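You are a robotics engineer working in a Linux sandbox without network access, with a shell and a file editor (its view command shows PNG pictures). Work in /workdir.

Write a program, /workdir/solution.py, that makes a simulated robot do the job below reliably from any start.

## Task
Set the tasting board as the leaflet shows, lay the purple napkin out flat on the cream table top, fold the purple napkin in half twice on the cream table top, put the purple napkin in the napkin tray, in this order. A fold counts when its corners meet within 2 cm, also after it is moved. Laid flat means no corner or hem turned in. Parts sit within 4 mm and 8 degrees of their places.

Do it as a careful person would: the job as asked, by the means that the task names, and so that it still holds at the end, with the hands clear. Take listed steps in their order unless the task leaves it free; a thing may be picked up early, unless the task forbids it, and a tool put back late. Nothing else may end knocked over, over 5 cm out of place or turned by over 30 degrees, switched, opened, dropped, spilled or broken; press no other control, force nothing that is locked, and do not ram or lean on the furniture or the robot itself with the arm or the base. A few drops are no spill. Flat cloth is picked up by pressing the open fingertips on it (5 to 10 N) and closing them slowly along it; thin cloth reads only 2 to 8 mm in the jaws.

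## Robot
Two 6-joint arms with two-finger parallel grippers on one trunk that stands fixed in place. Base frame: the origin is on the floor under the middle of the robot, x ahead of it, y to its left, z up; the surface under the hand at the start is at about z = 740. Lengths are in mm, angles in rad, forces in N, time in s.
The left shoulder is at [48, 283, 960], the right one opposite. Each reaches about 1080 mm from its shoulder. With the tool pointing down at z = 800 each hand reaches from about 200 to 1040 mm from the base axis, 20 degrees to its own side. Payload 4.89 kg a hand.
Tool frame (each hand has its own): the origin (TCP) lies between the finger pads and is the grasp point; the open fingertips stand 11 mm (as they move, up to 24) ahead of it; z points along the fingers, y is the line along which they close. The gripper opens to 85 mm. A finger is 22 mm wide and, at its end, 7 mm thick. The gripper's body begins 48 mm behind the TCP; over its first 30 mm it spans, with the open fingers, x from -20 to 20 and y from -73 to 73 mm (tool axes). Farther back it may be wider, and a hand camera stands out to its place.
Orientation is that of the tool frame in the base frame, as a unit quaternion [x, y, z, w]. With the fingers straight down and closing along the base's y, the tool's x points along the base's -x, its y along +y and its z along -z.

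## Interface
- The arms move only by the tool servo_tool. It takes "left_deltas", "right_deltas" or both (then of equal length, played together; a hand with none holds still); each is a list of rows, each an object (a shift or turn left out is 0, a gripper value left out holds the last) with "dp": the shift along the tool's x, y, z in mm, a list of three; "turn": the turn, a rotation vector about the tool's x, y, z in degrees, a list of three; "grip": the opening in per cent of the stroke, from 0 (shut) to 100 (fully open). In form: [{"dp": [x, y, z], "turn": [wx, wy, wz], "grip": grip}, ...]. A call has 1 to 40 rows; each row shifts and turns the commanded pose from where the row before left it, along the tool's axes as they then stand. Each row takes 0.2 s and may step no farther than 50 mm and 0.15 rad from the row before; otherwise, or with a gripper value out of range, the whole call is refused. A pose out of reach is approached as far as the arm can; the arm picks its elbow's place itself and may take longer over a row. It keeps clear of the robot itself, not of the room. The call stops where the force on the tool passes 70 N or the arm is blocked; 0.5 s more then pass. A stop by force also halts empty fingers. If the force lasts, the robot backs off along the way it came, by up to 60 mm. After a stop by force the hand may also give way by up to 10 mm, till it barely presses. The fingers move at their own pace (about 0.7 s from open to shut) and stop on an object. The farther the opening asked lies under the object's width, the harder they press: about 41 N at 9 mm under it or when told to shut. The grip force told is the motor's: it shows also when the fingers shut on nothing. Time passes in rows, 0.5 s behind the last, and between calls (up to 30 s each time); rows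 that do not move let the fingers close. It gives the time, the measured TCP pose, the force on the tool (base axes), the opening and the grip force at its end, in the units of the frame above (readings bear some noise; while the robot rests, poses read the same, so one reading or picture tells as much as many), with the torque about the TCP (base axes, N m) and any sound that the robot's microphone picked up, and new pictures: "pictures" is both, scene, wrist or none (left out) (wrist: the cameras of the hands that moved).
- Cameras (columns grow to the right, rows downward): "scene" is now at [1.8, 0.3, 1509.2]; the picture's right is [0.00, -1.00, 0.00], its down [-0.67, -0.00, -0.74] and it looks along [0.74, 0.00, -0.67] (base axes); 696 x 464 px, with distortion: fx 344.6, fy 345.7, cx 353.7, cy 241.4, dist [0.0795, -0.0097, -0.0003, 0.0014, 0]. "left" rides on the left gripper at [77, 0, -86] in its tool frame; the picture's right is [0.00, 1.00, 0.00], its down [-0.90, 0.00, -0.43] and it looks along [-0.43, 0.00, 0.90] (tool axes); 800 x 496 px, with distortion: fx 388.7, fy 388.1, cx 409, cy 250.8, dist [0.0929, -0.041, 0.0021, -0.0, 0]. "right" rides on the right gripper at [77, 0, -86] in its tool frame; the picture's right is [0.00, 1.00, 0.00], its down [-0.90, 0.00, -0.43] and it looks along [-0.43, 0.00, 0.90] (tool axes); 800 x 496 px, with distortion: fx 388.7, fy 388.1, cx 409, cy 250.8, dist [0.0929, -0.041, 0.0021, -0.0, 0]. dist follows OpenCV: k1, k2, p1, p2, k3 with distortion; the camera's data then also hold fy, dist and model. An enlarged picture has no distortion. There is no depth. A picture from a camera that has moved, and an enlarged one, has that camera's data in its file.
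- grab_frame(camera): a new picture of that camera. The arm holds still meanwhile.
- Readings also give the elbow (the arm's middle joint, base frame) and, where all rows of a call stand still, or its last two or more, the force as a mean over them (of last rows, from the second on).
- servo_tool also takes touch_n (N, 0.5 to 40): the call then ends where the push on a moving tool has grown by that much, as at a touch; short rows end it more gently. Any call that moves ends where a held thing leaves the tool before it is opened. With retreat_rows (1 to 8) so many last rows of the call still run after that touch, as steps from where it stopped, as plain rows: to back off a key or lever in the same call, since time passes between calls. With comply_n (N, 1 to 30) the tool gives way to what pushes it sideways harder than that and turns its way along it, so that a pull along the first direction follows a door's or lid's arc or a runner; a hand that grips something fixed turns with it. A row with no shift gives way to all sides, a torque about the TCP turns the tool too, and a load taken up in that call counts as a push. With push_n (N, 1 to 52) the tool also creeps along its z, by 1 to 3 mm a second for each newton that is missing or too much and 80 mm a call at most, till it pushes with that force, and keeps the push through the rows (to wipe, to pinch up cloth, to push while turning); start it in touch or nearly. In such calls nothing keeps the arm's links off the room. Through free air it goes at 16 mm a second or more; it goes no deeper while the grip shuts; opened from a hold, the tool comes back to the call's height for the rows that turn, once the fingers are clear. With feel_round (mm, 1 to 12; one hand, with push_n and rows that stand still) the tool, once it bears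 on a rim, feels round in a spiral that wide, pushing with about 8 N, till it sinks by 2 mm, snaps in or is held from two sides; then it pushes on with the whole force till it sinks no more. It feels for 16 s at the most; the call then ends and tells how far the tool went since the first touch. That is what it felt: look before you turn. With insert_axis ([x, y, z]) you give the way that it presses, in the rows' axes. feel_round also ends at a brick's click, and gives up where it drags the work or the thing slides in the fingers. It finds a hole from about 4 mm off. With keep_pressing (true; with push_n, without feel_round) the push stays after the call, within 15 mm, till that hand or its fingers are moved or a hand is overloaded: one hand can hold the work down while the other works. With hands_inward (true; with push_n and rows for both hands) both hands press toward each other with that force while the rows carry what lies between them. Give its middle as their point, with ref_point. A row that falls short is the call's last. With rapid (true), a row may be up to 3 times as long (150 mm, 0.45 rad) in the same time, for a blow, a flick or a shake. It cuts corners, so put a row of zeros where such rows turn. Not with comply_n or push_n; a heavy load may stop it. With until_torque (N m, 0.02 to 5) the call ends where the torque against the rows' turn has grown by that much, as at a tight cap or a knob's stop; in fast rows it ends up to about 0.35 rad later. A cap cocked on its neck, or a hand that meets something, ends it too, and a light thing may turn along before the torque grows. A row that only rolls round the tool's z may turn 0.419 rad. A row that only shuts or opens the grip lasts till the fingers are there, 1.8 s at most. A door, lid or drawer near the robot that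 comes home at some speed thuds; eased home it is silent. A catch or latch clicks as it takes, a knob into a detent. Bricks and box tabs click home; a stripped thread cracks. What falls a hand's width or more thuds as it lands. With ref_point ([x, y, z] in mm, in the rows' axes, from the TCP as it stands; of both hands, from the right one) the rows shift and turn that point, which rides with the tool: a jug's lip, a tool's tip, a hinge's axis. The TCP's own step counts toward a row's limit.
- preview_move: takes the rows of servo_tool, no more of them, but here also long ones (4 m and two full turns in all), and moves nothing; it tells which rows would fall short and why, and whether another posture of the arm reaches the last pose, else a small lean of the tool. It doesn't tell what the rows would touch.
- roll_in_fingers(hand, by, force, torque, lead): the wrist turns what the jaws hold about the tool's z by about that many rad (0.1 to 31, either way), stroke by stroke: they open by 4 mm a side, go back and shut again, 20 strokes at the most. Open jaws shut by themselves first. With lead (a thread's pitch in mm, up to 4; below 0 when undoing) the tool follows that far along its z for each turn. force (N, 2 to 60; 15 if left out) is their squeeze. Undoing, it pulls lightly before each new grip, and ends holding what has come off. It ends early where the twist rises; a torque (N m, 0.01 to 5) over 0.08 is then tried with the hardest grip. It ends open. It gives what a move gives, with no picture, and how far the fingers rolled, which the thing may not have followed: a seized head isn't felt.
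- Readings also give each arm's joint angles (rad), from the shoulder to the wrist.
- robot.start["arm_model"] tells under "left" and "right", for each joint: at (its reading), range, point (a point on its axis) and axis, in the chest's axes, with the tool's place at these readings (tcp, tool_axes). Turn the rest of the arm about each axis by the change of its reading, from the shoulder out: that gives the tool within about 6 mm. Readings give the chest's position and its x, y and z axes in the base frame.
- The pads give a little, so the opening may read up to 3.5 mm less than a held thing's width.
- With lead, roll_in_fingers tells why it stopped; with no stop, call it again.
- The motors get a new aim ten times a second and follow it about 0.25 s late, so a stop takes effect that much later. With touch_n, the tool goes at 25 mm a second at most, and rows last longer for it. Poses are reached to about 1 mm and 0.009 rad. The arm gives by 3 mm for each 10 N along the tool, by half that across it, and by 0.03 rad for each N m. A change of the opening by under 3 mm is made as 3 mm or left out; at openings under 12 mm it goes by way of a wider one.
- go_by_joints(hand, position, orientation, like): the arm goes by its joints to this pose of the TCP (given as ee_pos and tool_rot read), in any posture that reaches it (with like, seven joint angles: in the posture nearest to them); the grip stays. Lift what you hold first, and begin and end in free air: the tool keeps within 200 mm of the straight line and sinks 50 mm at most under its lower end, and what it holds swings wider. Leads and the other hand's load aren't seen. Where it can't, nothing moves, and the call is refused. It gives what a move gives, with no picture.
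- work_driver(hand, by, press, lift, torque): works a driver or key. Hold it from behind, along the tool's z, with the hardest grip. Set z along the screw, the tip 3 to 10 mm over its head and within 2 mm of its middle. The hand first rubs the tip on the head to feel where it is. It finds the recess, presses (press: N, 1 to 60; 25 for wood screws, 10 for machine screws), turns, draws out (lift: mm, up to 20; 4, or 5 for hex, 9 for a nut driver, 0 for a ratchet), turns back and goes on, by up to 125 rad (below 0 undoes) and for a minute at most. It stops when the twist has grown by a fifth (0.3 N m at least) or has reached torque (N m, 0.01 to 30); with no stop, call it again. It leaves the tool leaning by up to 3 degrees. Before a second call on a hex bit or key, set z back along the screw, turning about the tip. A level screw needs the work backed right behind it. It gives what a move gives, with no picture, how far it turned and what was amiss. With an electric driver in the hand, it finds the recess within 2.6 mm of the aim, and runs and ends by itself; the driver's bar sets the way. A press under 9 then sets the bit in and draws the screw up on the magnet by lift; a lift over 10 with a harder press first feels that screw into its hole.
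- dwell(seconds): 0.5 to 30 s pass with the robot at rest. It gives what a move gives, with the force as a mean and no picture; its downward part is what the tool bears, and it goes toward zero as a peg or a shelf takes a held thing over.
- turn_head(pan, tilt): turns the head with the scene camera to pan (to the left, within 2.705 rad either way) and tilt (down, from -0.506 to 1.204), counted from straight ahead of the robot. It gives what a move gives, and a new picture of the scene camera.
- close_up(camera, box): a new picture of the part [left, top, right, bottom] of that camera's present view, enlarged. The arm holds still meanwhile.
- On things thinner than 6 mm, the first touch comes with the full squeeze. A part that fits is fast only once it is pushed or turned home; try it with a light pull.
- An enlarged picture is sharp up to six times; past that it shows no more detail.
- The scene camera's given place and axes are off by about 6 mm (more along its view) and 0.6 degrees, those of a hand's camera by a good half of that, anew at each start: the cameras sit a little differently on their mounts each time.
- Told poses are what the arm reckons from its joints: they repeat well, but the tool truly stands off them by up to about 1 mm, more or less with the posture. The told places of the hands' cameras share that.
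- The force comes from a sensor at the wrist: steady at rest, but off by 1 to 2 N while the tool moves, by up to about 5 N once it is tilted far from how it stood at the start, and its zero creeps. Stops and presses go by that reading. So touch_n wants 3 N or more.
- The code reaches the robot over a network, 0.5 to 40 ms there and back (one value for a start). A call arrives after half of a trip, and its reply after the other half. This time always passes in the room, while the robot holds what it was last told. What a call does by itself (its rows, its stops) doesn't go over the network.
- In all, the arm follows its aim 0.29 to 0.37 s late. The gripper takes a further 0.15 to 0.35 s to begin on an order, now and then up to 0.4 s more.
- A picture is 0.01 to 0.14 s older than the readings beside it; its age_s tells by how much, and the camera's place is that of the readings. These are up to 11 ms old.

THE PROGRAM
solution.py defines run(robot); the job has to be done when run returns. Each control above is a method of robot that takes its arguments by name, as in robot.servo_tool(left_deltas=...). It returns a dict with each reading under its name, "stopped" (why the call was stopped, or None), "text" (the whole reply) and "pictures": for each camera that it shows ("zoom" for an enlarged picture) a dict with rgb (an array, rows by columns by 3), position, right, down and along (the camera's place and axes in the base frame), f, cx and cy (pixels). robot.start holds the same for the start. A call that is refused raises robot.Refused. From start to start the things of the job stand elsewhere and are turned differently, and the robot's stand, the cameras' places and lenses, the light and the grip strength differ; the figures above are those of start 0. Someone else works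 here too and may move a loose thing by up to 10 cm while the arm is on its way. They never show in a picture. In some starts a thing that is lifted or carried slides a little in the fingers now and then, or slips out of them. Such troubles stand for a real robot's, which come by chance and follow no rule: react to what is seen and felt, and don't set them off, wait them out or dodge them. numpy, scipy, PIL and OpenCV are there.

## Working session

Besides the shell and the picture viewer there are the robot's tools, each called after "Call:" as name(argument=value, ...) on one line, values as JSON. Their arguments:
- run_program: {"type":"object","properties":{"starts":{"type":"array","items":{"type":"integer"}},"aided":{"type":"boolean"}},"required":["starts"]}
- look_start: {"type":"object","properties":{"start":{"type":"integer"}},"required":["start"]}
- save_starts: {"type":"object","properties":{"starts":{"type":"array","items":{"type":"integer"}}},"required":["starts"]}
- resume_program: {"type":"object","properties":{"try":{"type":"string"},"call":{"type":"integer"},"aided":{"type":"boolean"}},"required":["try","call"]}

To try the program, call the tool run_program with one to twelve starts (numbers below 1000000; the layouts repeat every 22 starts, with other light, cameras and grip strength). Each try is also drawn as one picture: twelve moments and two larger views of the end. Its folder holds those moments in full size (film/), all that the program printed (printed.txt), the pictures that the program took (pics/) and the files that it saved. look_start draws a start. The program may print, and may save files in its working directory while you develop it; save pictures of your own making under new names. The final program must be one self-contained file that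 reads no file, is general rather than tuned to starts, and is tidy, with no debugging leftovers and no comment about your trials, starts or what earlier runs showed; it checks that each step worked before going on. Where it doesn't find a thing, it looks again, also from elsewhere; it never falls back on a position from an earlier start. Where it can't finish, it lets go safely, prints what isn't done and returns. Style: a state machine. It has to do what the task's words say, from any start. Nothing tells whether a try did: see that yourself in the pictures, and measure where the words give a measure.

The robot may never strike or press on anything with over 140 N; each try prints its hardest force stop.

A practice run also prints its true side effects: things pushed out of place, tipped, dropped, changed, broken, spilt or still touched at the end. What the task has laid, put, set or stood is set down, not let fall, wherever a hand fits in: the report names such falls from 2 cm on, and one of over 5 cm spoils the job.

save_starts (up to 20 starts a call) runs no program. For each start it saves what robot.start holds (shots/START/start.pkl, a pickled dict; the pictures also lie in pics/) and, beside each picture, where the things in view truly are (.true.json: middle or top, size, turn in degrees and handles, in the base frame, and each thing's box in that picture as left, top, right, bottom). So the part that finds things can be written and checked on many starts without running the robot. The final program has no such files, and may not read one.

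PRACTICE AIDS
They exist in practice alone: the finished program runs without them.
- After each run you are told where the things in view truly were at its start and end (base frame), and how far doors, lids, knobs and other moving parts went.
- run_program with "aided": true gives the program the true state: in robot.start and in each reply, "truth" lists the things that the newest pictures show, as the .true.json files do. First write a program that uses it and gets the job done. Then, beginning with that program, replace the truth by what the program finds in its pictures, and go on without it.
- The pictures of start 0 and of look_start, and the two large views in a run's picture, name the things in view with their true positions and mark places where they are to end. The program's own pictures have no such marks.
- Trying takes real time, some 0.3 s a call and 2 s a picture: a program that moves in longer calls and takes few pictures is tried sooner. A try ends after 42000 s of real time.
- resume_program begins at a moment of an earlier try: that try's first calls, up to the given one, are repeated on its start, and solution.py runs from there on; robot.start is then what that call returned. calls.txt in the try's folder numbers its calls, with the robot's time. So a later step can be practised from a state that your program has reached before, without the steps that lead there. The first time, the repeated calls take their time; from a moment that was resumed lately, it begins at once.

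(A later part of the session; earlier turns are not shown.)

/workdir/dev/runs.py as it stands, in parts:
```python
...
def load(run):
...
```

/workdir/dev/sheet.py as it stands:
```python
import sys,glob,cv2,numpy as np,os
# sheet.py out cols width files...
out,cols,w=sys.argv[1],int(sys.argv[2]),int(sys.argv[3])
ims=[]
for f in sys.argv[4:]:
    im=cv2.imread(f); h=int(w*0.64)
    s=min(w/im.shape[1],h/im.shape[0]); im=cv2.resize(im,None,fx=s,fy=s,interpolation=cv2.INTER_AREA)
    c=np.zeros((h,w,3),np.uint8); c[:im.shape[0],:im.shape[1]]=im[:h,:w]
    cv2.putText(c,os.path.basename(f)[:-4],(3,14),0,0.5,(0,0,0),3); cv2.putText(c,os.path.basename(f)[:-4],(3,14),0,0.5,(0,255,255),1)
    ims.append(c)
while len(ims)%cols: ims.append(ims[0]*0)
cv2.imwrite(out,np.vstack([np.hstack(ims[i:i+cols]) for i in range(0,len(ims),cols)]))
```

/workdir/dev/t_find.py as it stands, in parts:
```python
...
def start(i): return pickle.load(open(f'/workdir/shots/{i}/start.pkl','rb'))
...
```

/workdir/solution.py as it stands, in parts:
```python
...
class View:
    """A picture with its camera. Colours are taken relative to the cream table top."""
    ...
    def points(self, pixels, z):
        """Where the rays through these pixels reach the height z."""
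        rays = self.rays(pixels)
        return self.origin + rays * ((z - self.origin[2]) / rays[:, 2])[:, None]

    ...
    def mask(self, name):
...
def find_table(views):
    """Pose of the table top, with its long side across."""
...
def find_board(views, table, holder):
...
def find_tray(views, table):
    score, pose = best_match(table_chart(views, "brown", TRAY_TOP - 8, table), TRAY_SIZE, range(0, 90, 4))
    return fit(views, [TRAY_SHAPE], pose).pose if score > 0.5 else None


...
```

View /tmp/chk/a.png

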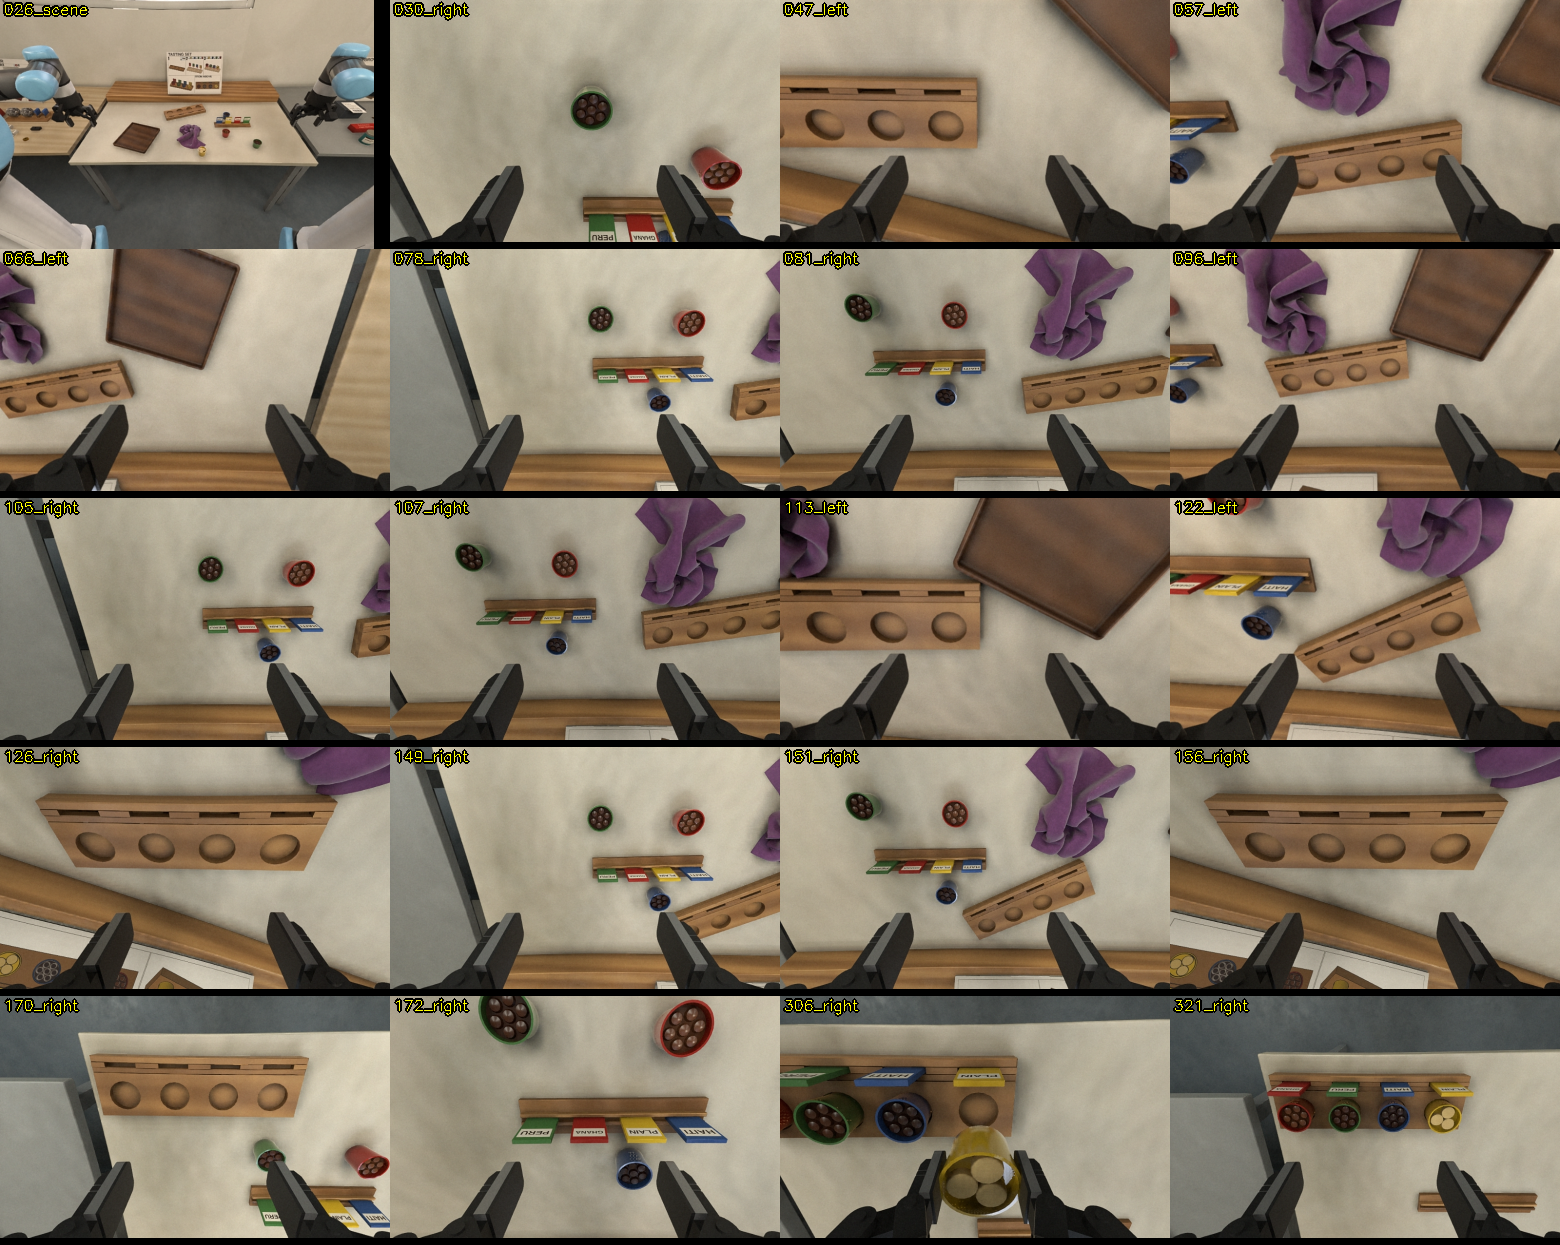

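View /tmp/chk/b.png

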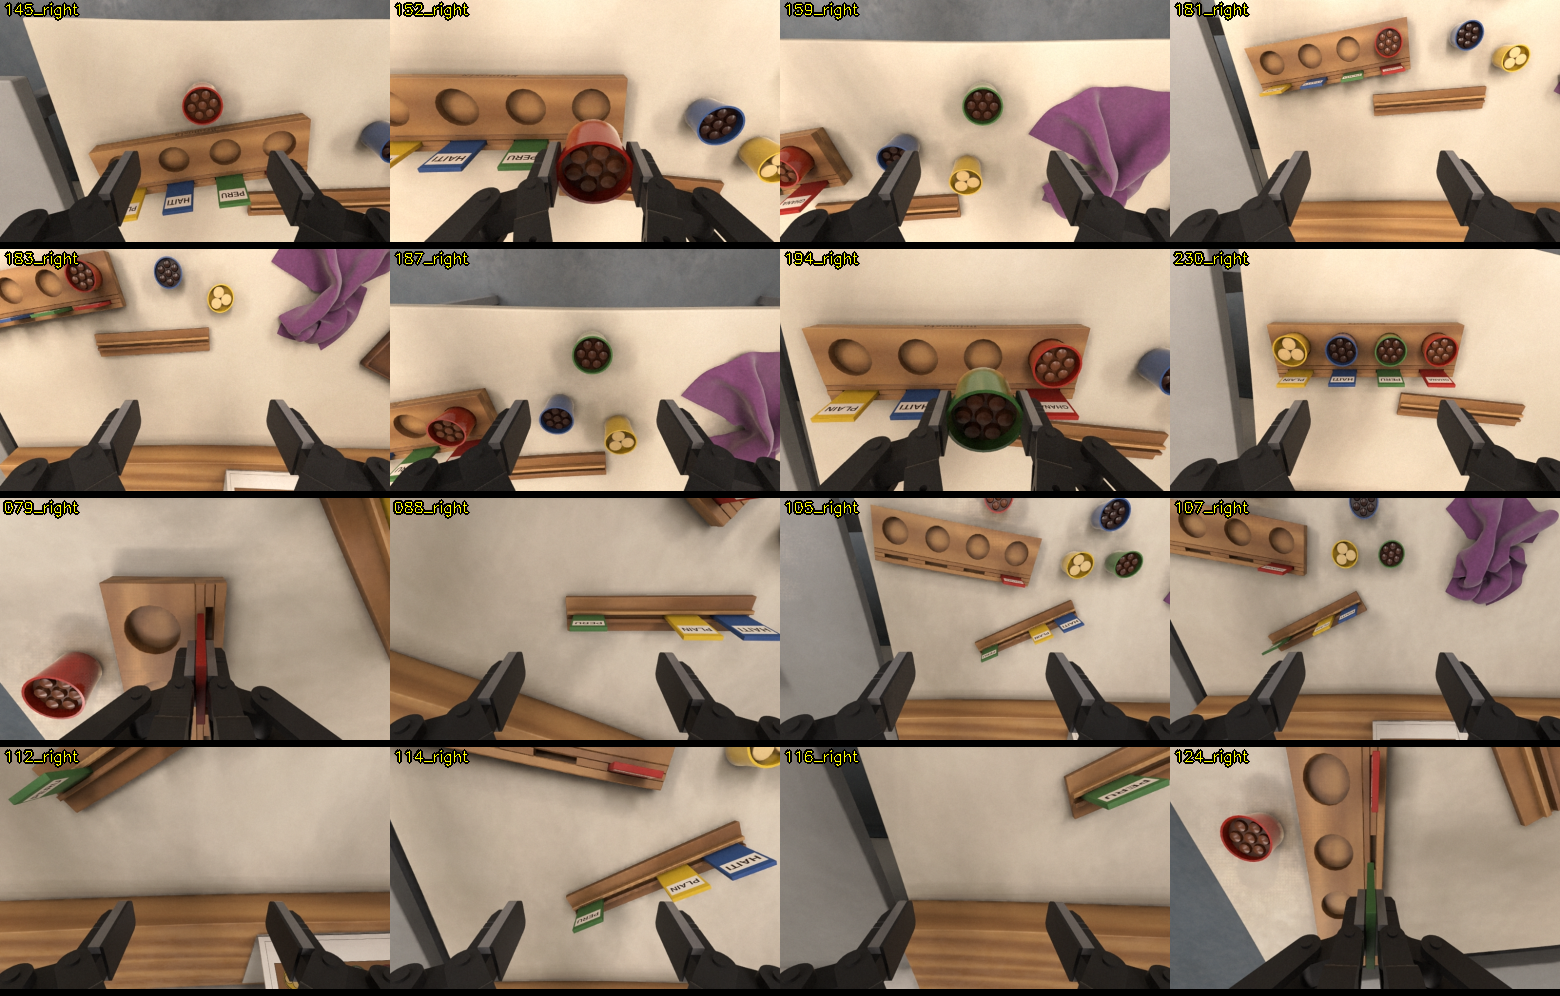

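View /tmp/chk/c.png

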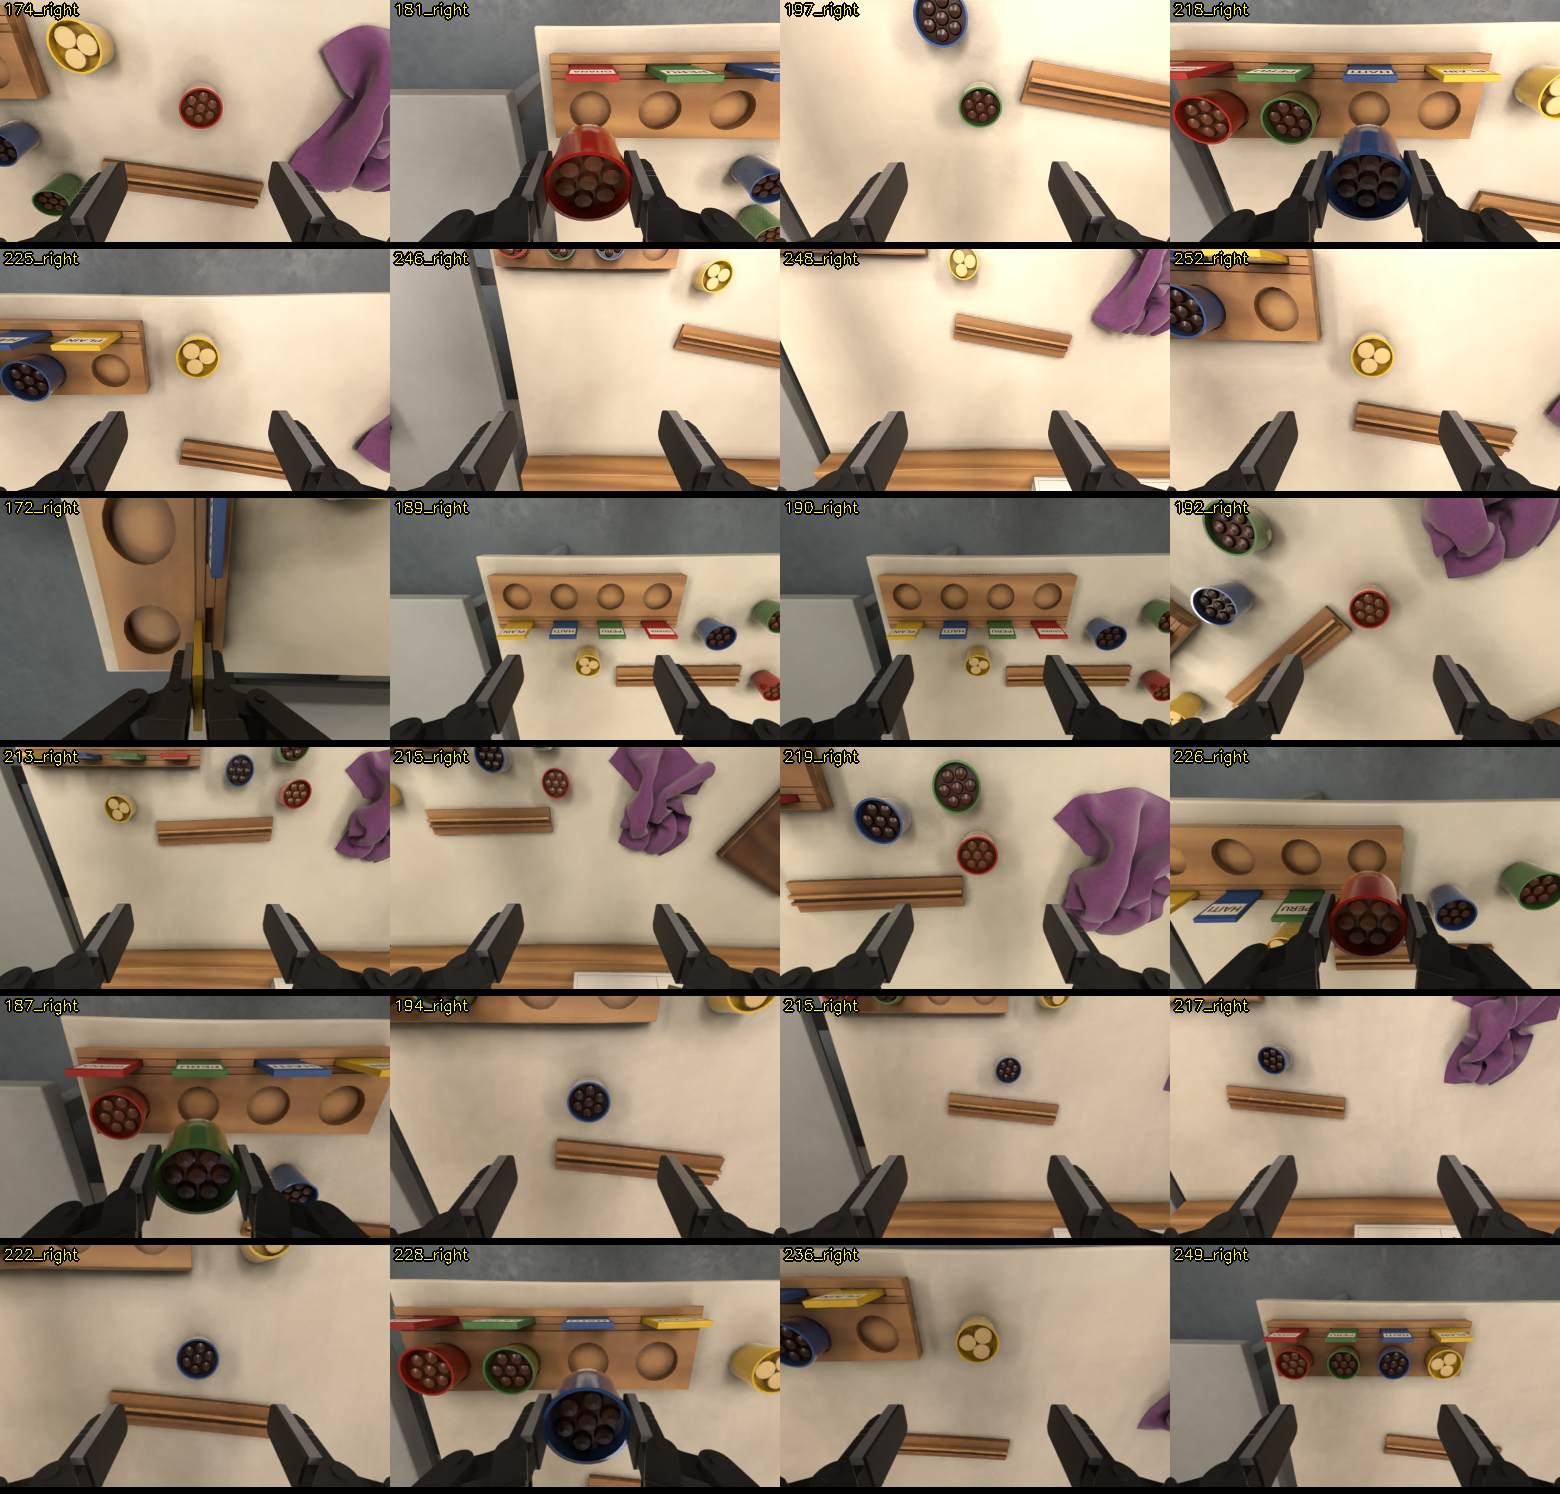

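```bash
cd /workdir; cat > /tmp/chk/mv.py <<'E'
import glob, cv2, numpy as np, json, os, sys
sys.path.insert(0,'/workdir')
import solution as S
def view(s,n):
    f=glob.glob(f'runs/033_start{s}/pics/{n:03d}_*.png')[0]
    j=json.load(open(f[:-4]+'.json')); j['rgb']=cv2.imread(f)[...,::-1].copy(); return S.View(j)
def cup(s,n,c):
    v=view(s,n); m=cv2.morphologyEx(np.uint8(v.mask(c)),cv2.MORPH_CLOSE,np.ones((9,9)))
    cs=cv2.findContours(m,cv2.RETR_EXTERNAL,cv2.CHAIN_APPROX_NONE)[0]
    cs=[cv2.minEnclosingCircle(k) for k in cs if cv2.contourArea(k)>300]
    k=min(cs,key=lambda k:np.hypot(k[0][0]-409,k[0][1]-220))
    return v.points([k[0]],S.TABLE+30)[0][:2].round()
for s,a,b,c in [(443,159,187,'green'),(450,225,252,'yellow'),(453,192,219,'red'),(457,194,222,'blue')]:
    p,q=cup(s,a,c),cup(s,b,c); print(s,c,p,q,np.linalg.norm(p-q).round())
for n,g in [(57,None),(66,None),(96,None),(122,None),(151,None)]:
    v=view(21,n); print(21,n,v.origin.round())
E
python3 /tmp/chk/mv.py
python3 - <<'E'
import json,glob,os
for s in (443,450,453,457,21,448):
    L=[l.split() for l in open(f'/workdir/runs/033_start{s}/calls.txt')]
    print(s,len(L), sorted(set(' '.join(l[3:]) for l in L)))
E
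sed -n 796,900p solution.py
```

```text
443 green [ 638. -109.] [ 617. -176.] 70.0
450 yellow [ 637. -190.] [ 706. -194.] 69.0
453 red [ 809. -203.] [ 735. -229.] 78.0
457 blue [ 767. -418.] [ 781. -345.] 74.0
21 57 [ 756.   54. 1020.]
21 66 [ 703.  402. 1140.]
21 96 [ 723.  170. 1140.]
21 122 [ 772.  -47. 1006.]
21 151 [ 722. -169. 1142.]
443 374 ['close_up', 'grab_frame', 'servo_tool']
450 408 ['close_up', 'grab_frame', 'servo_tool']
453 383 ['close_up', 'grab_frame', 'servo_tool']
457 362 ['close_up', 'grab_frame', 'servo_tool']
21 427 ['close_up', 'grab_frame', 'servo_tool']
448 362 ['close_up', 'grab_frame', 'servo_tool']
class Arms:
    """Moves the hands along paths of Poses and takes pictures."""

    def __init__(self, robot):
        self.robot, self.reading = robot, robot.start
        self.sunk = dict.fromkeys(HANDS, 0.0)
        self.mount = {hand: np.zeros(3) for hand in HANDS}

    def pose(self, hand):
        rotation = Rotation.from_quat(self.reading[hand + "_tool_rot"])
        return pose_of(hand, self.reading[hand + "_ee_pos"] + TIP_AHEAD * rotation.apply(UP), rotation)

    def width(self, hand):
        return self.reading[hand + "_grip_width"]

    def holds(self, hand, least, most):
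        return least < self.width(hand) < most and self.reading[hand + "_grasp_force"] > 3

    def servo(self, rows, **options):
        """Play rows of the tool's own steps; tells whether they ran to their end."""
        self.reading = self.robot.servo_tool(**{hand + "_deltas": rows[hand] for hand in rows}, **options)
        for hand in rows:
            self.sunk[hand] = 0.3 * options.get("push_n", 0)
        return not self.reading["stopped"]

    def follow(self, paths, step=48.0, grip=None, **options):
        """Lead each hand through its Poses, the hands in time with each other."""
        now = {hand: self.pose(hand) for hand in paths}
        now = {hand: pose._replace(tip=pose.tip + self.sunk[hand] * pose.axis) for hand, pose in now.items()}
        rows = {hand: [] for hand in paths}
        for goals in zip(*paths.values()):
            legs = {hand: (now[hand], goal) for hand, goal in zip(paths, goals)}
            turns = {hand: abs(b.yaw - a.yaw) + length(b.lean - a.lean) for hand, (a, b) in legs.items()}
            count = int(max(max(length(b.tip - a.tip) / min(step, 45), turns[hand] / 8)
                            for hand, (a, b) in legs.items())) + 1
            for i, (hand, (a, b)) in product(range(count), legs.items()):
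                before, after = now[hand], a.toward(b, (i + 1) / count)
                shift = after.tip - before.tip - TIP_AHEAD * (after.axis - before.axis)
                rows[hand].append({"dp": before.rotation.inv().apply(shift).tolist(),
                                   "turn": np.degrees((before.rotation.inv() * after.rotation).as_rotvec()).tolist(),
                                   **({} if grip is None else {"grip": 100 * grip / STROKE})})
                now[hand] = after
        total = len(rows[next(iter(rows))])
        return all(self.servo({hand: rows[hand][i:i + 40] for hand in rows}, **options) for i in range(0, total, 40))

    def move(self, hand, *poses, **options):
        return self.follow({hand: poses}, **options)

    def reach(self, hand, pose, force):
        """Go to the pose by touch; tells whether nothing stood in the way."""
        return self.move(hand, pose, touch_n=force) or length(self.pose(hand).tip - pose.tip) < 3

    def settle(self, hand, pose, slack=1.8):
        """Take out what is left of the way to a pose."""
        now = self.pose(hand)
        if length(now.tip - pose.tip) > slack or abs(now.yaw - pose.yaw) + length(now.lean - pose.lean) > 1:
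            self.move(hand, pose, step=10)

    def travel(self, goals, height=FREE_HEIGHT, **options):
        """Take each hand up, over and down to its pose."""
        def high(hand, pose):
            return within_reach(hand, pose.at(z=max(pose.tip[2], height)))

        return self.follow({hand: [high(hand, self.pose(hand)), high(hand, goal), goal]
                            for hand, goal in goals.items()}, **options)

    @staticmethod
    def home(hand):
        return hand_pose((560, SIDE[hand] * 470), TABLE + 260)

    def park(self, *hands):
        away = {hand: self.home(hand) for hand in hands if length(self.pose(hand).tip - self.home(hand).tip) > 10}
        if away:
            self.travel(away)

    def grip(self, hand, opening):
        self.servo({hand: [{"grip": 100 * opening / STROKE}]})

    def view(self, hand, picture):
        return View(picture, self.pose(hand).rotation.apply(self.mount[hand]))

    def picture(self, camera):
        if camera == "scene":
            return self.robot.grab_frame(camera=camera)["pictures"][camera]
        self.servo({camera: [{}]}, pictures="wrist")
        return self.reading["pictures"][camera]

    def look(self, hand):
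        return self.view(hand, self.picture(hand))

    def enlarged(self, camera, view, pixels, margin):
        """A close-up of the part of a camera's view that holds these pixels."""
        size = np.array(view.light.shape[::-1])
        box = np.r_[np.clip(pixels.min(0) - margin, 0, size - 20), np.clip(pixels.max(0) + margin, 20, size)]
        picture = self.robot.close_up(camera=camera, box=[int(value) for value in box])["pictures"]["zoom"]
        return View(picture) if camera == "scene" else self.view(camera, picture)


# ------------------------------------------------------------------ planning the board's way

WEBS = {0.0: 66, 75.0: 66, -75.0: 66, 141.0: 50, -141.0: 50}      # walls beside the wells: opening to take them
WEB_DIP = 8.5
TILTS = (0, 10, -10, 20, -20, 30, -30, 38, -38, 45, -45)
Hold = namedtuple("Hold", "hand web tilt")
```

```bash
cd /workdir; python3 - <<'E'
import glob,os
for s,targets in ((443,[152,159,187]),(450,[225,252]),(453,[192,219]),(457,[194,222]),(21,[57,83,126,156])):
    L=[l.split() for l in open(f'runs/033_start{s}/calls.txt')]
    t=[0]+[float(l[1]) for l in L]
    d=[round(b-a,1) for a,b in zip(t,t[1:])]
    for n in targets:
        lo=int(n*0.86)-6
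        print(s,n,' '.join(f'{i+1}:{d[i]}' for i in range(max(lo,0),lo+22)))
    print()
E
sed -n 1058,1082p solution.py
```

```text
443 152 125:3.0 126:1.2 127:1.3 128:2.5 129:0.8 130:1.5 131:1.8 132:1.4 133:1.3 134:1.2 135:3.0 136:1.6 137:0.9 138:1.8 139:0.8 140:2.3 141:0.8 142:1.8 143:0.9 144:3.2 145:2.2 146:0.9
443 159 131:1.8 132:1.4 133:1.3 134:1.2 135:3.0 136:1.6 137:0.9 138:1.8 139:0.8 140:2.3 141:0.8 142:1.8 143:0.9 144:3.2 145:2.2 146:0.9 147:2.7 148:0.8 149:2.2 150:0.8 151:2.7 152:0.9
443 187 155:1.5 156:1.8 157:2.1 158:1.0 159:3.8 160:0.8 161:1.6 162:3.0 163:1.2 164:1.3 165:2.3 166:0.8 167:1.5 168:1.8 169:1.8 170:1.1 171:3.8 172:0.9 173:1.7 174:0.8 175:3.2 176:1.4

450 225 188:0.9 189:1.4 190:1.9 191:1.2 192:1.4 193:1.2 194:2.8 195:1.7 196:0.8 197:1.8 198:0.8 199:2.3 200:0.8 201:1.8 202:0.8 203:3.3 204:2.2 205:0.9 206:1.8 207:0.8 208:2.4 209:0.8
450 252 211:0.8 212:4.0 213:0.8 214:1.5 215:1.9 216:1.4 217:1.6 218:2.1 219:0.8 220:1.5 221:0.8 222:3.1 223:1.2 224:1.3 225:2.1 226:0.9 227:0.9 228:1.7 229:1.6 230:0.8 231:2.7 232:1.0

453 192 160:1.9 161:1.5 162:1.5 163:1.3 164:3.1 165:1.7 166:0.9 167:1.9 168:0.9 169:2.3 170:0.9 171:1.9 172:0.9 173:3.3 174:2.3 175:0.9 176:1.9 177:0.9 178:2.3 179:0.9 180:1.9 181:0.9
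453 219 183:0.9 184:1.6 185:1.9 186:2.0 187:2.1 188:3.2 189:0.9 190:1.6 191:3.2 192:1.5 193:1.3 194:2.5 195:0.9 196:1.5 197:1.9 198:2.2 199:2.1 200:3.3 201:0.9 202:1.8 203:0.9 204:3.0

457 194 161:1.6 162:1.9 163:1.3 164:1.3 165:1.3 166:2.6 167:1.7 168:0.9 169:1.9 170:0.9 171:2.3 172:0.9 173:2.0 174:0.9 175:3.3 176:2.3 177:0.9 178:2.0 179:0.9 180:2.5 181:0.9 182:1.9
457 222 185:0.9 186:1.6 187:2.0 188:1.3 189:2.7 190:2.3 191:0.9 192:1.6 193:0.9 194:3.3 195:1.3 196:1.3 197:2.4 198:0.9 199:1.6 200:1.9 201:2.0 202:2.5 203:1.9 204:0.9 205:1.6 206:3.3

21 57 44:2.2 45:0.9 46:5.4 47:1.7 48:2.4 49:3.7 50:0.9 51:2.8 52:1.7 53:2.3 54:0.9 55:1.9 56:0.9 57:3.2 58:2.1 59:0.9 60:1.9 61:0.8 62:2.3 63:0.9 64:1.9 65:0.8
21 83 66:8.3 67:5.3 68:1.7 69:2.4 70:3.7 71:0.9 72:1.9 73:0.8 74:2.3 75:0.9 76:1.9 77:0.9 78:3.2 79:1.7 80:0.9 81:2.8 82:1.7 83:2.3 84:0.9 85:1.9 86:0.9 87:7.7
21 126 103:1.7 104:1.8 105:1.7 106:1.3 107:3.9 108:1.6 109:0.9 110:1.9 111:0.8 112:2.3 113:0.9 114:1.9 115:0.9 116:3.3 117:2.2 118:0.9 119:1.9 120:0.8 121:2.3 122:0.9 123:1.9 124:0.9
21 156 129:1.7 130:3.3 131:6.2 132:1.7 133:0.9 134:2.3 135:1.5 136:1.1 137:2.0 138:0.9 139:2.7 140:0.9 141:3.6 142:2.6 143:1.6 144:1.3 145:2.1 146:7.7 147:0.8 148:1.6 149:2.2 150:0.8

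    def look_round(self, hand, shift=0.0):
        shots = []
        self.arms.park(other(hand))
        for x, y, yaw in self.SURVEY:
            pose = hand_pose((x + 0.3 * shift, SIDE[hand] * y + shift), TABLE + 290, yaw + 0.4 * shift)
            self.arms.travel({hand: within_reach(hand, pose)}, grip=STROKE)
            picture = self.arms.picture(hand)
            shots.append((picture, self.arms.pose(hand).rotation))
        error = mount_error([View(picture) for picture, _ in shots], self.arms.reading[hand + "_ee_pos"],
                            shots[-1][1], self.arms.width(hand))
        if error is not None:
            self.arms.mount[hand] = error
        return [View(picture, rotation.apply(self.arms.mount[hand])) for picture, rotation in shots]

    def survey(self):
        """Look at the whole table and find everything that is not set yet."""
        for shift in (0, -50, 50):
            views = self.look_round("left", shift) + self.look_round("right", shift)
            missing = self.take_stock(views)
            if not missing:
                return
        raise Stuck("not found: " + ", ".join(missing))

    def take_stock(self, views):
        if self.table is None:
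```

```bash
cd /workdir; python3 - <<'E'
for s,lo,hi in ((21,22,140),(448,72,112)):
    L=[l.split() for l in open(f'runs/033_start{s}/calls.txt')]
    t=[0]+[float(l[1]) for l in L]
    d=[round(b-a,1) for a,b in zip(t,t[1:])]
    print(s,' '.join(f'{i+1}:{d[i]}' for i in range(lo,hi)))
E
python3 - <<'E'
import glob, cv2, numpy as np, json, sys
sys.path.insert(0,'/workdir')
import solution as S
def view(s,n):
    f=glob.glob(f'/workdir/runs/033_start{s}/pics/{n:03d}_*.png')[0]
    j=json.load(open(f[:-4]+'.json')); j['rgb']=cv2.imread(f)[...,::-1].copy(); return S.View(j)
for ns in ([3,6,9,11,15,17,20,23],[64,66,69,72,76,78,81,83],[91,94,96,99,102,105,107,109],[137,139,141,143,147,149,151,154]):
    vs=[view(21,n) for n in ns]; tb=S.find_table(vs); print(ns[0],'board',np.round(S.find_board(vs,tb,None)),'tray',np.round(S.find_tray(vs,tb)))
E
cat runs/033_start*/printed.txt | sort | uniq -c
grep -n "#" solution.py | head -60; python3 -m pyflakes solution.py 2>/dev/null; grep -n "open(\|truth\|imwrite\|pickle\|print(" solution.py
```

```text
21 23:2.4 24:0.9 25:1.5 26:1.9 27:2.2 28:1.0 29:1.7 30:0.9 31:0.8 32:2.2 33:1.3 34:1.2 35:4.9 36:3.3 37:0.9 38:1.6 39:1.7 40:1.4 41:3.6 42:2.4 43:1.1 44:2.2 45:0.9 46:5.4 47:1.7 48:2.4 49:3.7 50:0.9 51:2.8 52:1.7 53:2.3 54:0.9 55:1.9 56:0.9 57:3.2 58:2.1 59:0.9 60:1.9 61:0.8 62:2.3 63:0.9 64:1.9 65:0.8 66:8.3 67:5.3 68:1.7 69:2.4 70:3.7 71:0.9 72:1.9 73:0.8 74:2.3 75:0.9 76:1.9 77:0.9 78:3.2 79:1.7 80:0.9 81:2.8 82:1.7 83:2.3 84:0.9 85:1.9 86:0.9 87:7.7 88:3.0 89:0.9 90:1.6 91:1.6 92:2.6 93:4.5 94:1.5 95:1.1 96:2.3 97:0.8 98:4.2 99:4.0 100:0.8 101:1.6 102:1.7 103:1.7 104:1.8 105:1.7 106:1.3 107:3.9 108:1.6 109:0.9 110:1.9 111:0.8 112:2.3 113:0.9 114:1.9 115:0.9 116:3.3 117:2.2 118:0.9 119:1.9 120:0.8 121:2.3 122:0.9 123:1.9 124:0.9 125:5.2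 126:0.9 127:1.6 128:1.6 129:1.7 130:3.3 131:6.2 132:1.7 133:0.9 134:2.3 135:1.5 136:1.1 137:2.0 138:0.9 139:2.7 140:0.9
448 73:0.9 74:2.2 75:0.8 76:1.9 77:0.8 78:3.2 79:1.7 80:0.8 81:2.0 82:0.8 83:2.4 84:0.9 85:1.8 86:0.8 87:5.3 88:0.9 89:2.0 90:0.9 91:2.1 92:0.8 93:4.2 94:2.6 95:1.2 96:1.2 97:1.1 98:2.6 99:0.8 100:1.6 101:0.8 102:2.9 103:0.8 104:0.8 105:0.9 106:0.9 107:2.9 108:1.3 109:1.4 110:4.2 111:0.9 112:3.5
3 board [1013.   51.  109.] tray [752. 340.  72.]
64 board [939.  86. 101.] tray [752. 340.  72.]
91 board [903. 102. 100.] tray [752. 340.  72.]
137 board [997. -58. 119.] tray [752. 340.  72.]
     12 All done.
28:SEATS = (-112.5, -37.5, 37.5, 112.5)      # along the board, from the left with its slots at the back
29:WELL_LINE, SLOT_LINE = -12.0, 33.4        # across the board
45:# ------------------------------------------------------------------ plane geometry
122:# ------------------------------------------------------------------ seeing
126:        "red": (-22, 8, 0.55)}            # hue from, hue to, least saturation
307:# ------------------------------------------------------------------ finding the rigid things
314:Sign = namedtuple("Sign", "centre axes")                    # axes: along its width, out of a face, toward its top end
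315:FINGERTIP = {"near": 9.8, "far": -10.7, "ahead": 8.9}      # the edges that the hand camera sees, in tool axes
524:# ------------------------------------------------------------------ reading the leaflet
561:# ------------------------------------------------------------------ seeing the napkin
700:# ------------------------------------------------------------------ the arms
705:EMPTY = 0.3                               # shut fingers with nothing between them read less than this
706:FREE_HEIGHT = TABLE + 130                 # fingertips pass over everything at this height
894:# ------------------------------------------------------------------ planning the board's way
896:WEBS = {0.0: 66, 75.0: 66, -75.0: 66, 141.0: 50, -141.0: 50}      # walls beside the wells: opening to take them
969:# ------------------------------------------------------------------ planning how to stand a fallen sign up
971:PINCH_PLAY = 11.0                         # the fingers come down so much wider than the sign
1039:# ------------------------------------------------------------------ the job
1048:    SURVEY = ((660, 470, 0), (780, 400, 0), (800, 170, 0), (670, 90, 0))      # x, y to the own side, yaw
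1053:        self.front = self.lane = None             # x of the table's edge, y of the napkin's work place
1054:        self.cups, self.signs = {}, {}            # loose ones that stand, by colour
1055:        self.strays = {}                          # rough places of signs that have left the holder
1056:        self.set_cups, self.set_signs = {}, {}    # colours on the board, by seat
1308:    # -- bringing the board to the front right, where the hand reaches it and the napkin has room
1419:    # -- what the right hand does with signs and cups
1421:    CUP_DIP, SIGN_DIP = 26.0, 42.0        # how far the fingertips reach down beside them
1681:# ------------------------------------------------------------------ handling cloth
1699:    PUSH = 9.0                            # N
1700:    TIP_BACK = 3.0                        # the fingertips shut this far in front of the table's edge
1705:        self.splay = 0.0                  # turns hands that point ahead toward each other, which keeps the elbows apart
1905:    # -- moving the napkin over the table
1953:    # -- spreading
2027:    # -- folding
2051:                ends[:, 0] += np.minimum(drags, 0)      # what the scoop has drawn back has gone into the fingers
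2074:    # -- into the tray
2082:    GRIP_ASIDE = 22.0                     # so far toward its corners is the folded napkin held, which keeps them together
2159:        self.hems_near = False                    # whether the hems of the folded napkin face the robot
2160:        self.corner_side = 1                      # the side of the folded napkin at which its corners lie
2185:        print("Stopped:", reason)
2188:    print("Not done: " + "; ".join(undone) if undone else "All done.")
```

```bash
cd /workdir; cmp solution.py /tmp/sol_033.py && cp solution.py /workdir/dev/final_033.py && cat > solution.py <<'E'
def run(robot):
    print(robot.start["text"])
E
python3 - <<'E'
L=[l.split() for l in open('runs/033_start440/calls.txt')]
t=[0]+[float(l[1]) for l in L]
d=[round(b-a,1) for a,b in zip(t,t[1:])]
print(' '.join(f'{i+1}:{d[i]}' for i in range(215,350)))
E
sed -n 1693,1793p /tmp/sol_033.py
p(){ s=$1; shift; for n in "$@"; do ls runs/033_start$s/pics/${n}_*.png; done; }; python3 dev/sheet.py /tmp/chk/d.png 4 390 $(p 440 255 264 282 303 313 321 330 348 357 365 374 383)
```

```text
216:0.9 217:5.2 218:1.3 219:1.5 220:4.4 221:1.5 222:3.7 223:4.0 224:0.9 225:5.8 226:2.1 227:1.5 228:2.7 229:1.5 230:3.6 231:4.1 232:0.9 233:4.8 234:1.2 235:1.5 236:2.7 237:1.4 238:3.7 239:4.1 240:0.8 241:4.6 242:1.3 243:1.5 244:1.8 245:1.5 246:3.3 247:2.1 248:1.2 249:1.8 250:1.7 251:1.5 252:1.7 253:5.1 254:5.2 255:1.5 256:2.7 257:3.7 258:3.8 259:0.9 260:4.6 261:1.3 262:2.2 263:2.1 264:1.2 265:1.5 266:3.5 267:3.9 268:0.8 269:4.8 270:1.3 271:1.4 272:2.7 273:1.5 274:3.6 275:4.1 276:0.9 277:5.8 278:1.2 279:1.5 280:4.9 281:1.5 282:3.2 283:5.1 284:0.8 285:4.8 286:1.3 287:1.5 288:2.9 289:1.5 290:3.0 291:2.1 292:1.1 293:1.0 294:1.6 295:1.5 296:1.7 297:1.4 298:2.9 299:5.3 300:5.6 301:0.9 302:4.3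 303:1.3 304:1.5 305:1.4 306:1.5 307:3.7 308:4.1 309:0.8 310:4.4 311:1.3 312:1.4 313:1.5 314:1.5 315:3.6 316:4.1 317:0.9 318:4.4 319:1.2 320:1.5 321:1.5 322:1.4 323:3.7 324:4.1 325:0.8 326:4.4 327:1.3 328:1.4 329:1.5 330:1.5 331:3.7 332:4.0 333:0.9 334:5.0 335:2.7 336:1.6 337:1.5 338:2.9 339:2.4 340:1.7 341:1.5 342:3.7 343:4.0 344:0.9 345:4.8 346:1.2 347:1.5 348:2.1 349:1.1 350:1.4
class Fingers:
    """What the hands do with cloth. Where both hands are named, they work together.

    Cloth is moved over the table under the fingertips, and picked up where it overhangs the table's edge.
    """

    PUSH = 9.0                            # N
    TIP_BACK = 3.0                        # the fingertips shut this far in front of the table's edge
    ARC = ((0.05, 0.2), (0.25, 0.8), (0.47, 1.0), (0.62, 0.84), (0.74, 0.62), (0.88, 0.3), (0.97, 0.1), (1.0, 0.0))

    def __init__(self, arms):
        self.arms = arms
        self.splay = 0.0                  # turns hands that point ahead toward each other, which keeps the elbows apart

    def shove(self, paths, opening):
        """Press the fingertips on the cloth at the first pose of each path and slide it through the others."""
        arms, paths = self.arms, kept_apart(paths)
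        hover = 10 - TIP_AHEAD + fingers_ahead(opening)
        hovers = {hand: path[0].at(z=path[0].tip[2] + hover) for hand, path in paths.items()}
        arms.travel({hand: pose.at(z=pose.tip[2] + 30) for hand, pose in hovers.items()}, grip=opening)
        arms.follow({hand: [pose] for hand, pose in hovers.items()}, step=12)
        arms.servo({hand: [{}] * 4 for hand in paths}, push_n=self.PUSH)
        arms.sunk = dict.fromkeys(HANDS, 0.0)
        arms.follow({hand: [pose.at(z=arms.pose(hand).tip[2]) for pose in path[1:] + path[-1:]]
                     for hand, path in paths.items()}, step=12, push_n=self.PUSH)
        self.rise(paths)

    def press(self, paths):
        """Skim just over the cloth with shut fingers, and press it flat where the paths end."""
        self.arms.travel({hand: path[0].at(z=TABLE + 25) for hand, path in paths.items()}, grip=0)
        self.arms.follow({hand: [pose.at(z=TABLE + 4) for pose in path[:1] + path] for hand, path in paths.items()}, step=7)
        self.arms.servo({hand: [{}] * 5 for hand in paths}, push_n=self.PUSH)
        self.arms.sunk = dict.fromkeys(HANDS, 0.0)
        self.rise(paths)

    def rise(self, hands):
        """Lift the hands off the cloth; a stop as the cloth leaves the fingertips is no reason to stay."""
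        for _ in range(3):
            poses = {hand: self.arms.pose(hand) for hand in hands}
            paths = {hand: [pose.at(z=pose.tip[2] + up) for up in (12, 60)] for hand, pose in poses.items()}
            if self.arms.follow(paths, step=20):
                return

    def pointing(self, hand, place, z, lean):
        """A hand whose fingers lean ahead by so much and close across a hem that runs sideways."""
        turn = -SIDE[hand] * self.splay * np.clip(lean / 50, 0, 1)
        return hand_pose(place, z, turn - 90 * SIDE[hand], lean * along(turn))

    def scoop(self, front, ys, layers):
        """Take the overhanging cloth between a finger that rises from below and one that passes well over it."""
        if len(ys) > 1:
            self.splay = np.clip((300 - ys["left"] + ys["right"] - 0.6 * abs(ys["left"] + ys["right"])) / 12, 0, 12)
        else:
            self.splay = 0.0

        def pose(hand, x, z, opening):
            lean = 65 - max(SIDE[hand] * ys[hand] - 240, 0) / 10 - 0.3 * max(-16 - x, 0)
            ahead, up = along(lean) * opening / 2
            place = np.array([front + x - 11 * along(self.splay)[1], ys[hand]]) + ahead * along(-SIDE[hand] * self.splay)
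            return self.pointing(hand, place, TABLE + z + up, lean)

        def go(way, opening, step):
            return self.arms.follow({hand: [pose(hand, x, z, opening) for x, z in way] for hand in ys}, step, opening)

        wide, narrow, x = 50, max(6 * layers - 2, 14), -self.TIP_BACK
        self.arms.travel({hand: pose(hand, -10, 110, wide) for hand in ys}, grip=wide)
        if not (go([(-52, 30), (-48, -27), (-16, -32)], wide, 35) and go([(x - 1, -32)], wide, 6)):
            return False
        for z, share in ((-20, 0.3), (-10, 0.7), (-1, 1.0)):
            go([(x - 1, z)], wide + (narrow - wide) * share, 5)
        go([(x, 4)] * 5, 0, 5)
        for _ in range(2):
            if max(self.arms.width(hand) for hand in ys) > 8:
                self.arms.servo({hand: [{"grip": 0}] for hand in ys})
        return self.holding(ys)

    def holding(self, hands):
        return all(EMPTY < self.arms.width(hand) < 18 for hand in hands)

    def lead(self, paths, step):
        """Move the held cloth; tells whether every hand still has it."""
        paths = {hand: [within_reach(hand, pose) for pose in path] for hand, path in paths.items()}
        return self.arms.follow(paths, step) and self.holding(paths)

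    def arcs(self, starts, ends, z, peak):
        """The ways of the two hands that fold cloth over; they rise by the share peak of their length."""
        return {hand: [self.pointing(hand, start + (end - start) * share, z + (end - start)[0] * peak * height,
                                     65 - 80 * min(share / 0.74, 1)) for share, height in self.ARC]
                for hand, start, end in zip(HANDS, starts, ends)}

    def let_go(self, hands, way, sweep):
        """Open the fingers and draw them off the cloth's edge, which they brush out along the way."""
        poses = {hand: self.arms.pose(hand) for hand in hands}

        def drawn(steps):
            return {hand: [within_reach(hand, pose.at(pose.tip[:2] + way * ahead, pose.tip[2] + up)) for ahead, up in steps]
                    for hand, pose in poses.items()}

        self.arms.follow(drawn([(8, 2)] * 4), grip=max(22, *(self.arms.width(hand) + 12 for hand in hands)))
        self.arms.follow(drawn([(8 + sweep, 3), (22 + sweep, 30), (22 + sweep, 75)]), step=10)
```

Call:
resume_program(try="033_start21", call=104)

```text
start 21: the program ran to its end; ended at 206 s after 0 calls; force stops 0; side effects: none; picture: runs/034_start21/film.png
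truly, at the start (base frame, mm): tasting board middle [1013.0, 52.0, 751.0], turned 109.0 degrees; tasting cup middle [775.0, -213.0, 759.0], turned 103.0 degrees; name sign middle [879.0, -304.0, 778.0], turned -89.0 degrees; tasting cup middle [686.0, -381.0, 759.0], turned -129.0 degrees; name sign middle [880.0, -364.0, 778.0], turned -89.0 degrees; tasting cup middle [952.0, -243.0, 759.0], turned 72.0 degrees; name sign middle [877.0, -184.0, 778.0], turned -89.0 degrees; tasting cup middle [625.0, -57.0, 759.0], turned -82.0 degrees; name sign middle [878.0, -244.0, 778.0], turned -89.0 degrees; purple napkin middle [777.0, 8.0, 758.0], its own corners [[879.0, 36.0, 742.0], [839.0, -47.0, 741.0], [695.0, -86.0, 742.0], [753.0, 86.0, 741.0]], 31% lying open; cream table top top [860.0, 0.0, 740.0], turned -90.0 degrees; napkin tray top [754.0, 341.0, 745.0], turned -108.0 degrees; napkin tray middle [754.0, 341.0, 750.0], turned -108.0 degrees; sign holder middle [878.0, -274.0, 748.0], turned -89.0 degrees
truly, at the end (base frame, mm): tasting board middle [988.0, -58.0, 751.0], turned 118.0 degrees; tasting cup middle [775.0, -213.0, 759.0], turned 103.0 degrees; name sign middle [879.0, -304.0, 778.0], turned -89.0 degrees; name sign middle [880.0, -364.0, 778.0], turned -89.0 degrees; tasting cup middle [952.0, -243.0, 759.0], turned 72.0 degrees; name sign middle [877.0, -184.0, 778.0], turned -89.0 degrees; tasting cup middle [625.0, -57.0, 759.0], turned -82.0 degrees; name sign middle [878.0, -244.0, 778.0], turned -89.0 degrees; purple napkin middle [777.0, 8.0, 758.0], its own corners [[876.0, 38.0, 741.0], [839.0, -47.0, 741.0], [695.0, -86.0, 742.0], [753.0, 86.0, 741.0]], 31% lying open; cream table top top [860.0, 0.0, 740.0], turned -90.0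 degrees; napkin tray top [754.0, 341.0, 745.0], turned -108.0 degrees; sign holder middle [878.0, -274.0, 748.0], turned -89.0 degrees; leaflet middle [1270.0, -20.0, 933.0], turned -90.0 degrees; napkin tray middle [754.0, 341.0, 750.0], turned -108.0 degrees
time_s: 206.2
left_ee_pos: [558.1, 468.6, 1026.6]
left_tool_rot: [-0.002, 1.0, 0.002, 0.0]
left_force: [0.3, -0.1, 0.4]
left_torque: [0.01, 0.05, 0.02]
left_grip_width: 85.2
left_grasp_force: 0.1
left_joint angles: [-0.367, 0.019, 0.0, 1.854, 1.873, 1.574, -0.363]
left_elbow: [69.9, 416.1, 1384.9]
right_ee_pos: [990.2, -57.1, 830.9]
right_tool_rot: [-0.25, 0.933, 0.066, 0.25]
right_force: [0.0, 1.6, -0.3]
right_torque: [-0.18, -0.04, -0.11]
right_grip_width: 0.0
right_grasp_force: 30.7
right_joint angles: [0.199, 1.246, 0.0, 0.592, 2.337, 1.412, -0.284]
right_elbow: [453.1, -334.0, 1096.0]
right joints allow a turn about the tool's z of: [3.316, -2.618]
chest position: [-0.1, -0.3, 960.1]
chest axes: [[1.0, 0.0, 0.0], [0.0, 1.0, 0.0], [0.0, 0.0, 1.0]]
head pan, tilt: [-0.003, 0.738]
stopped in row 7 (right hand): the held thing left the tool; the commanded pose is now the measured one
```

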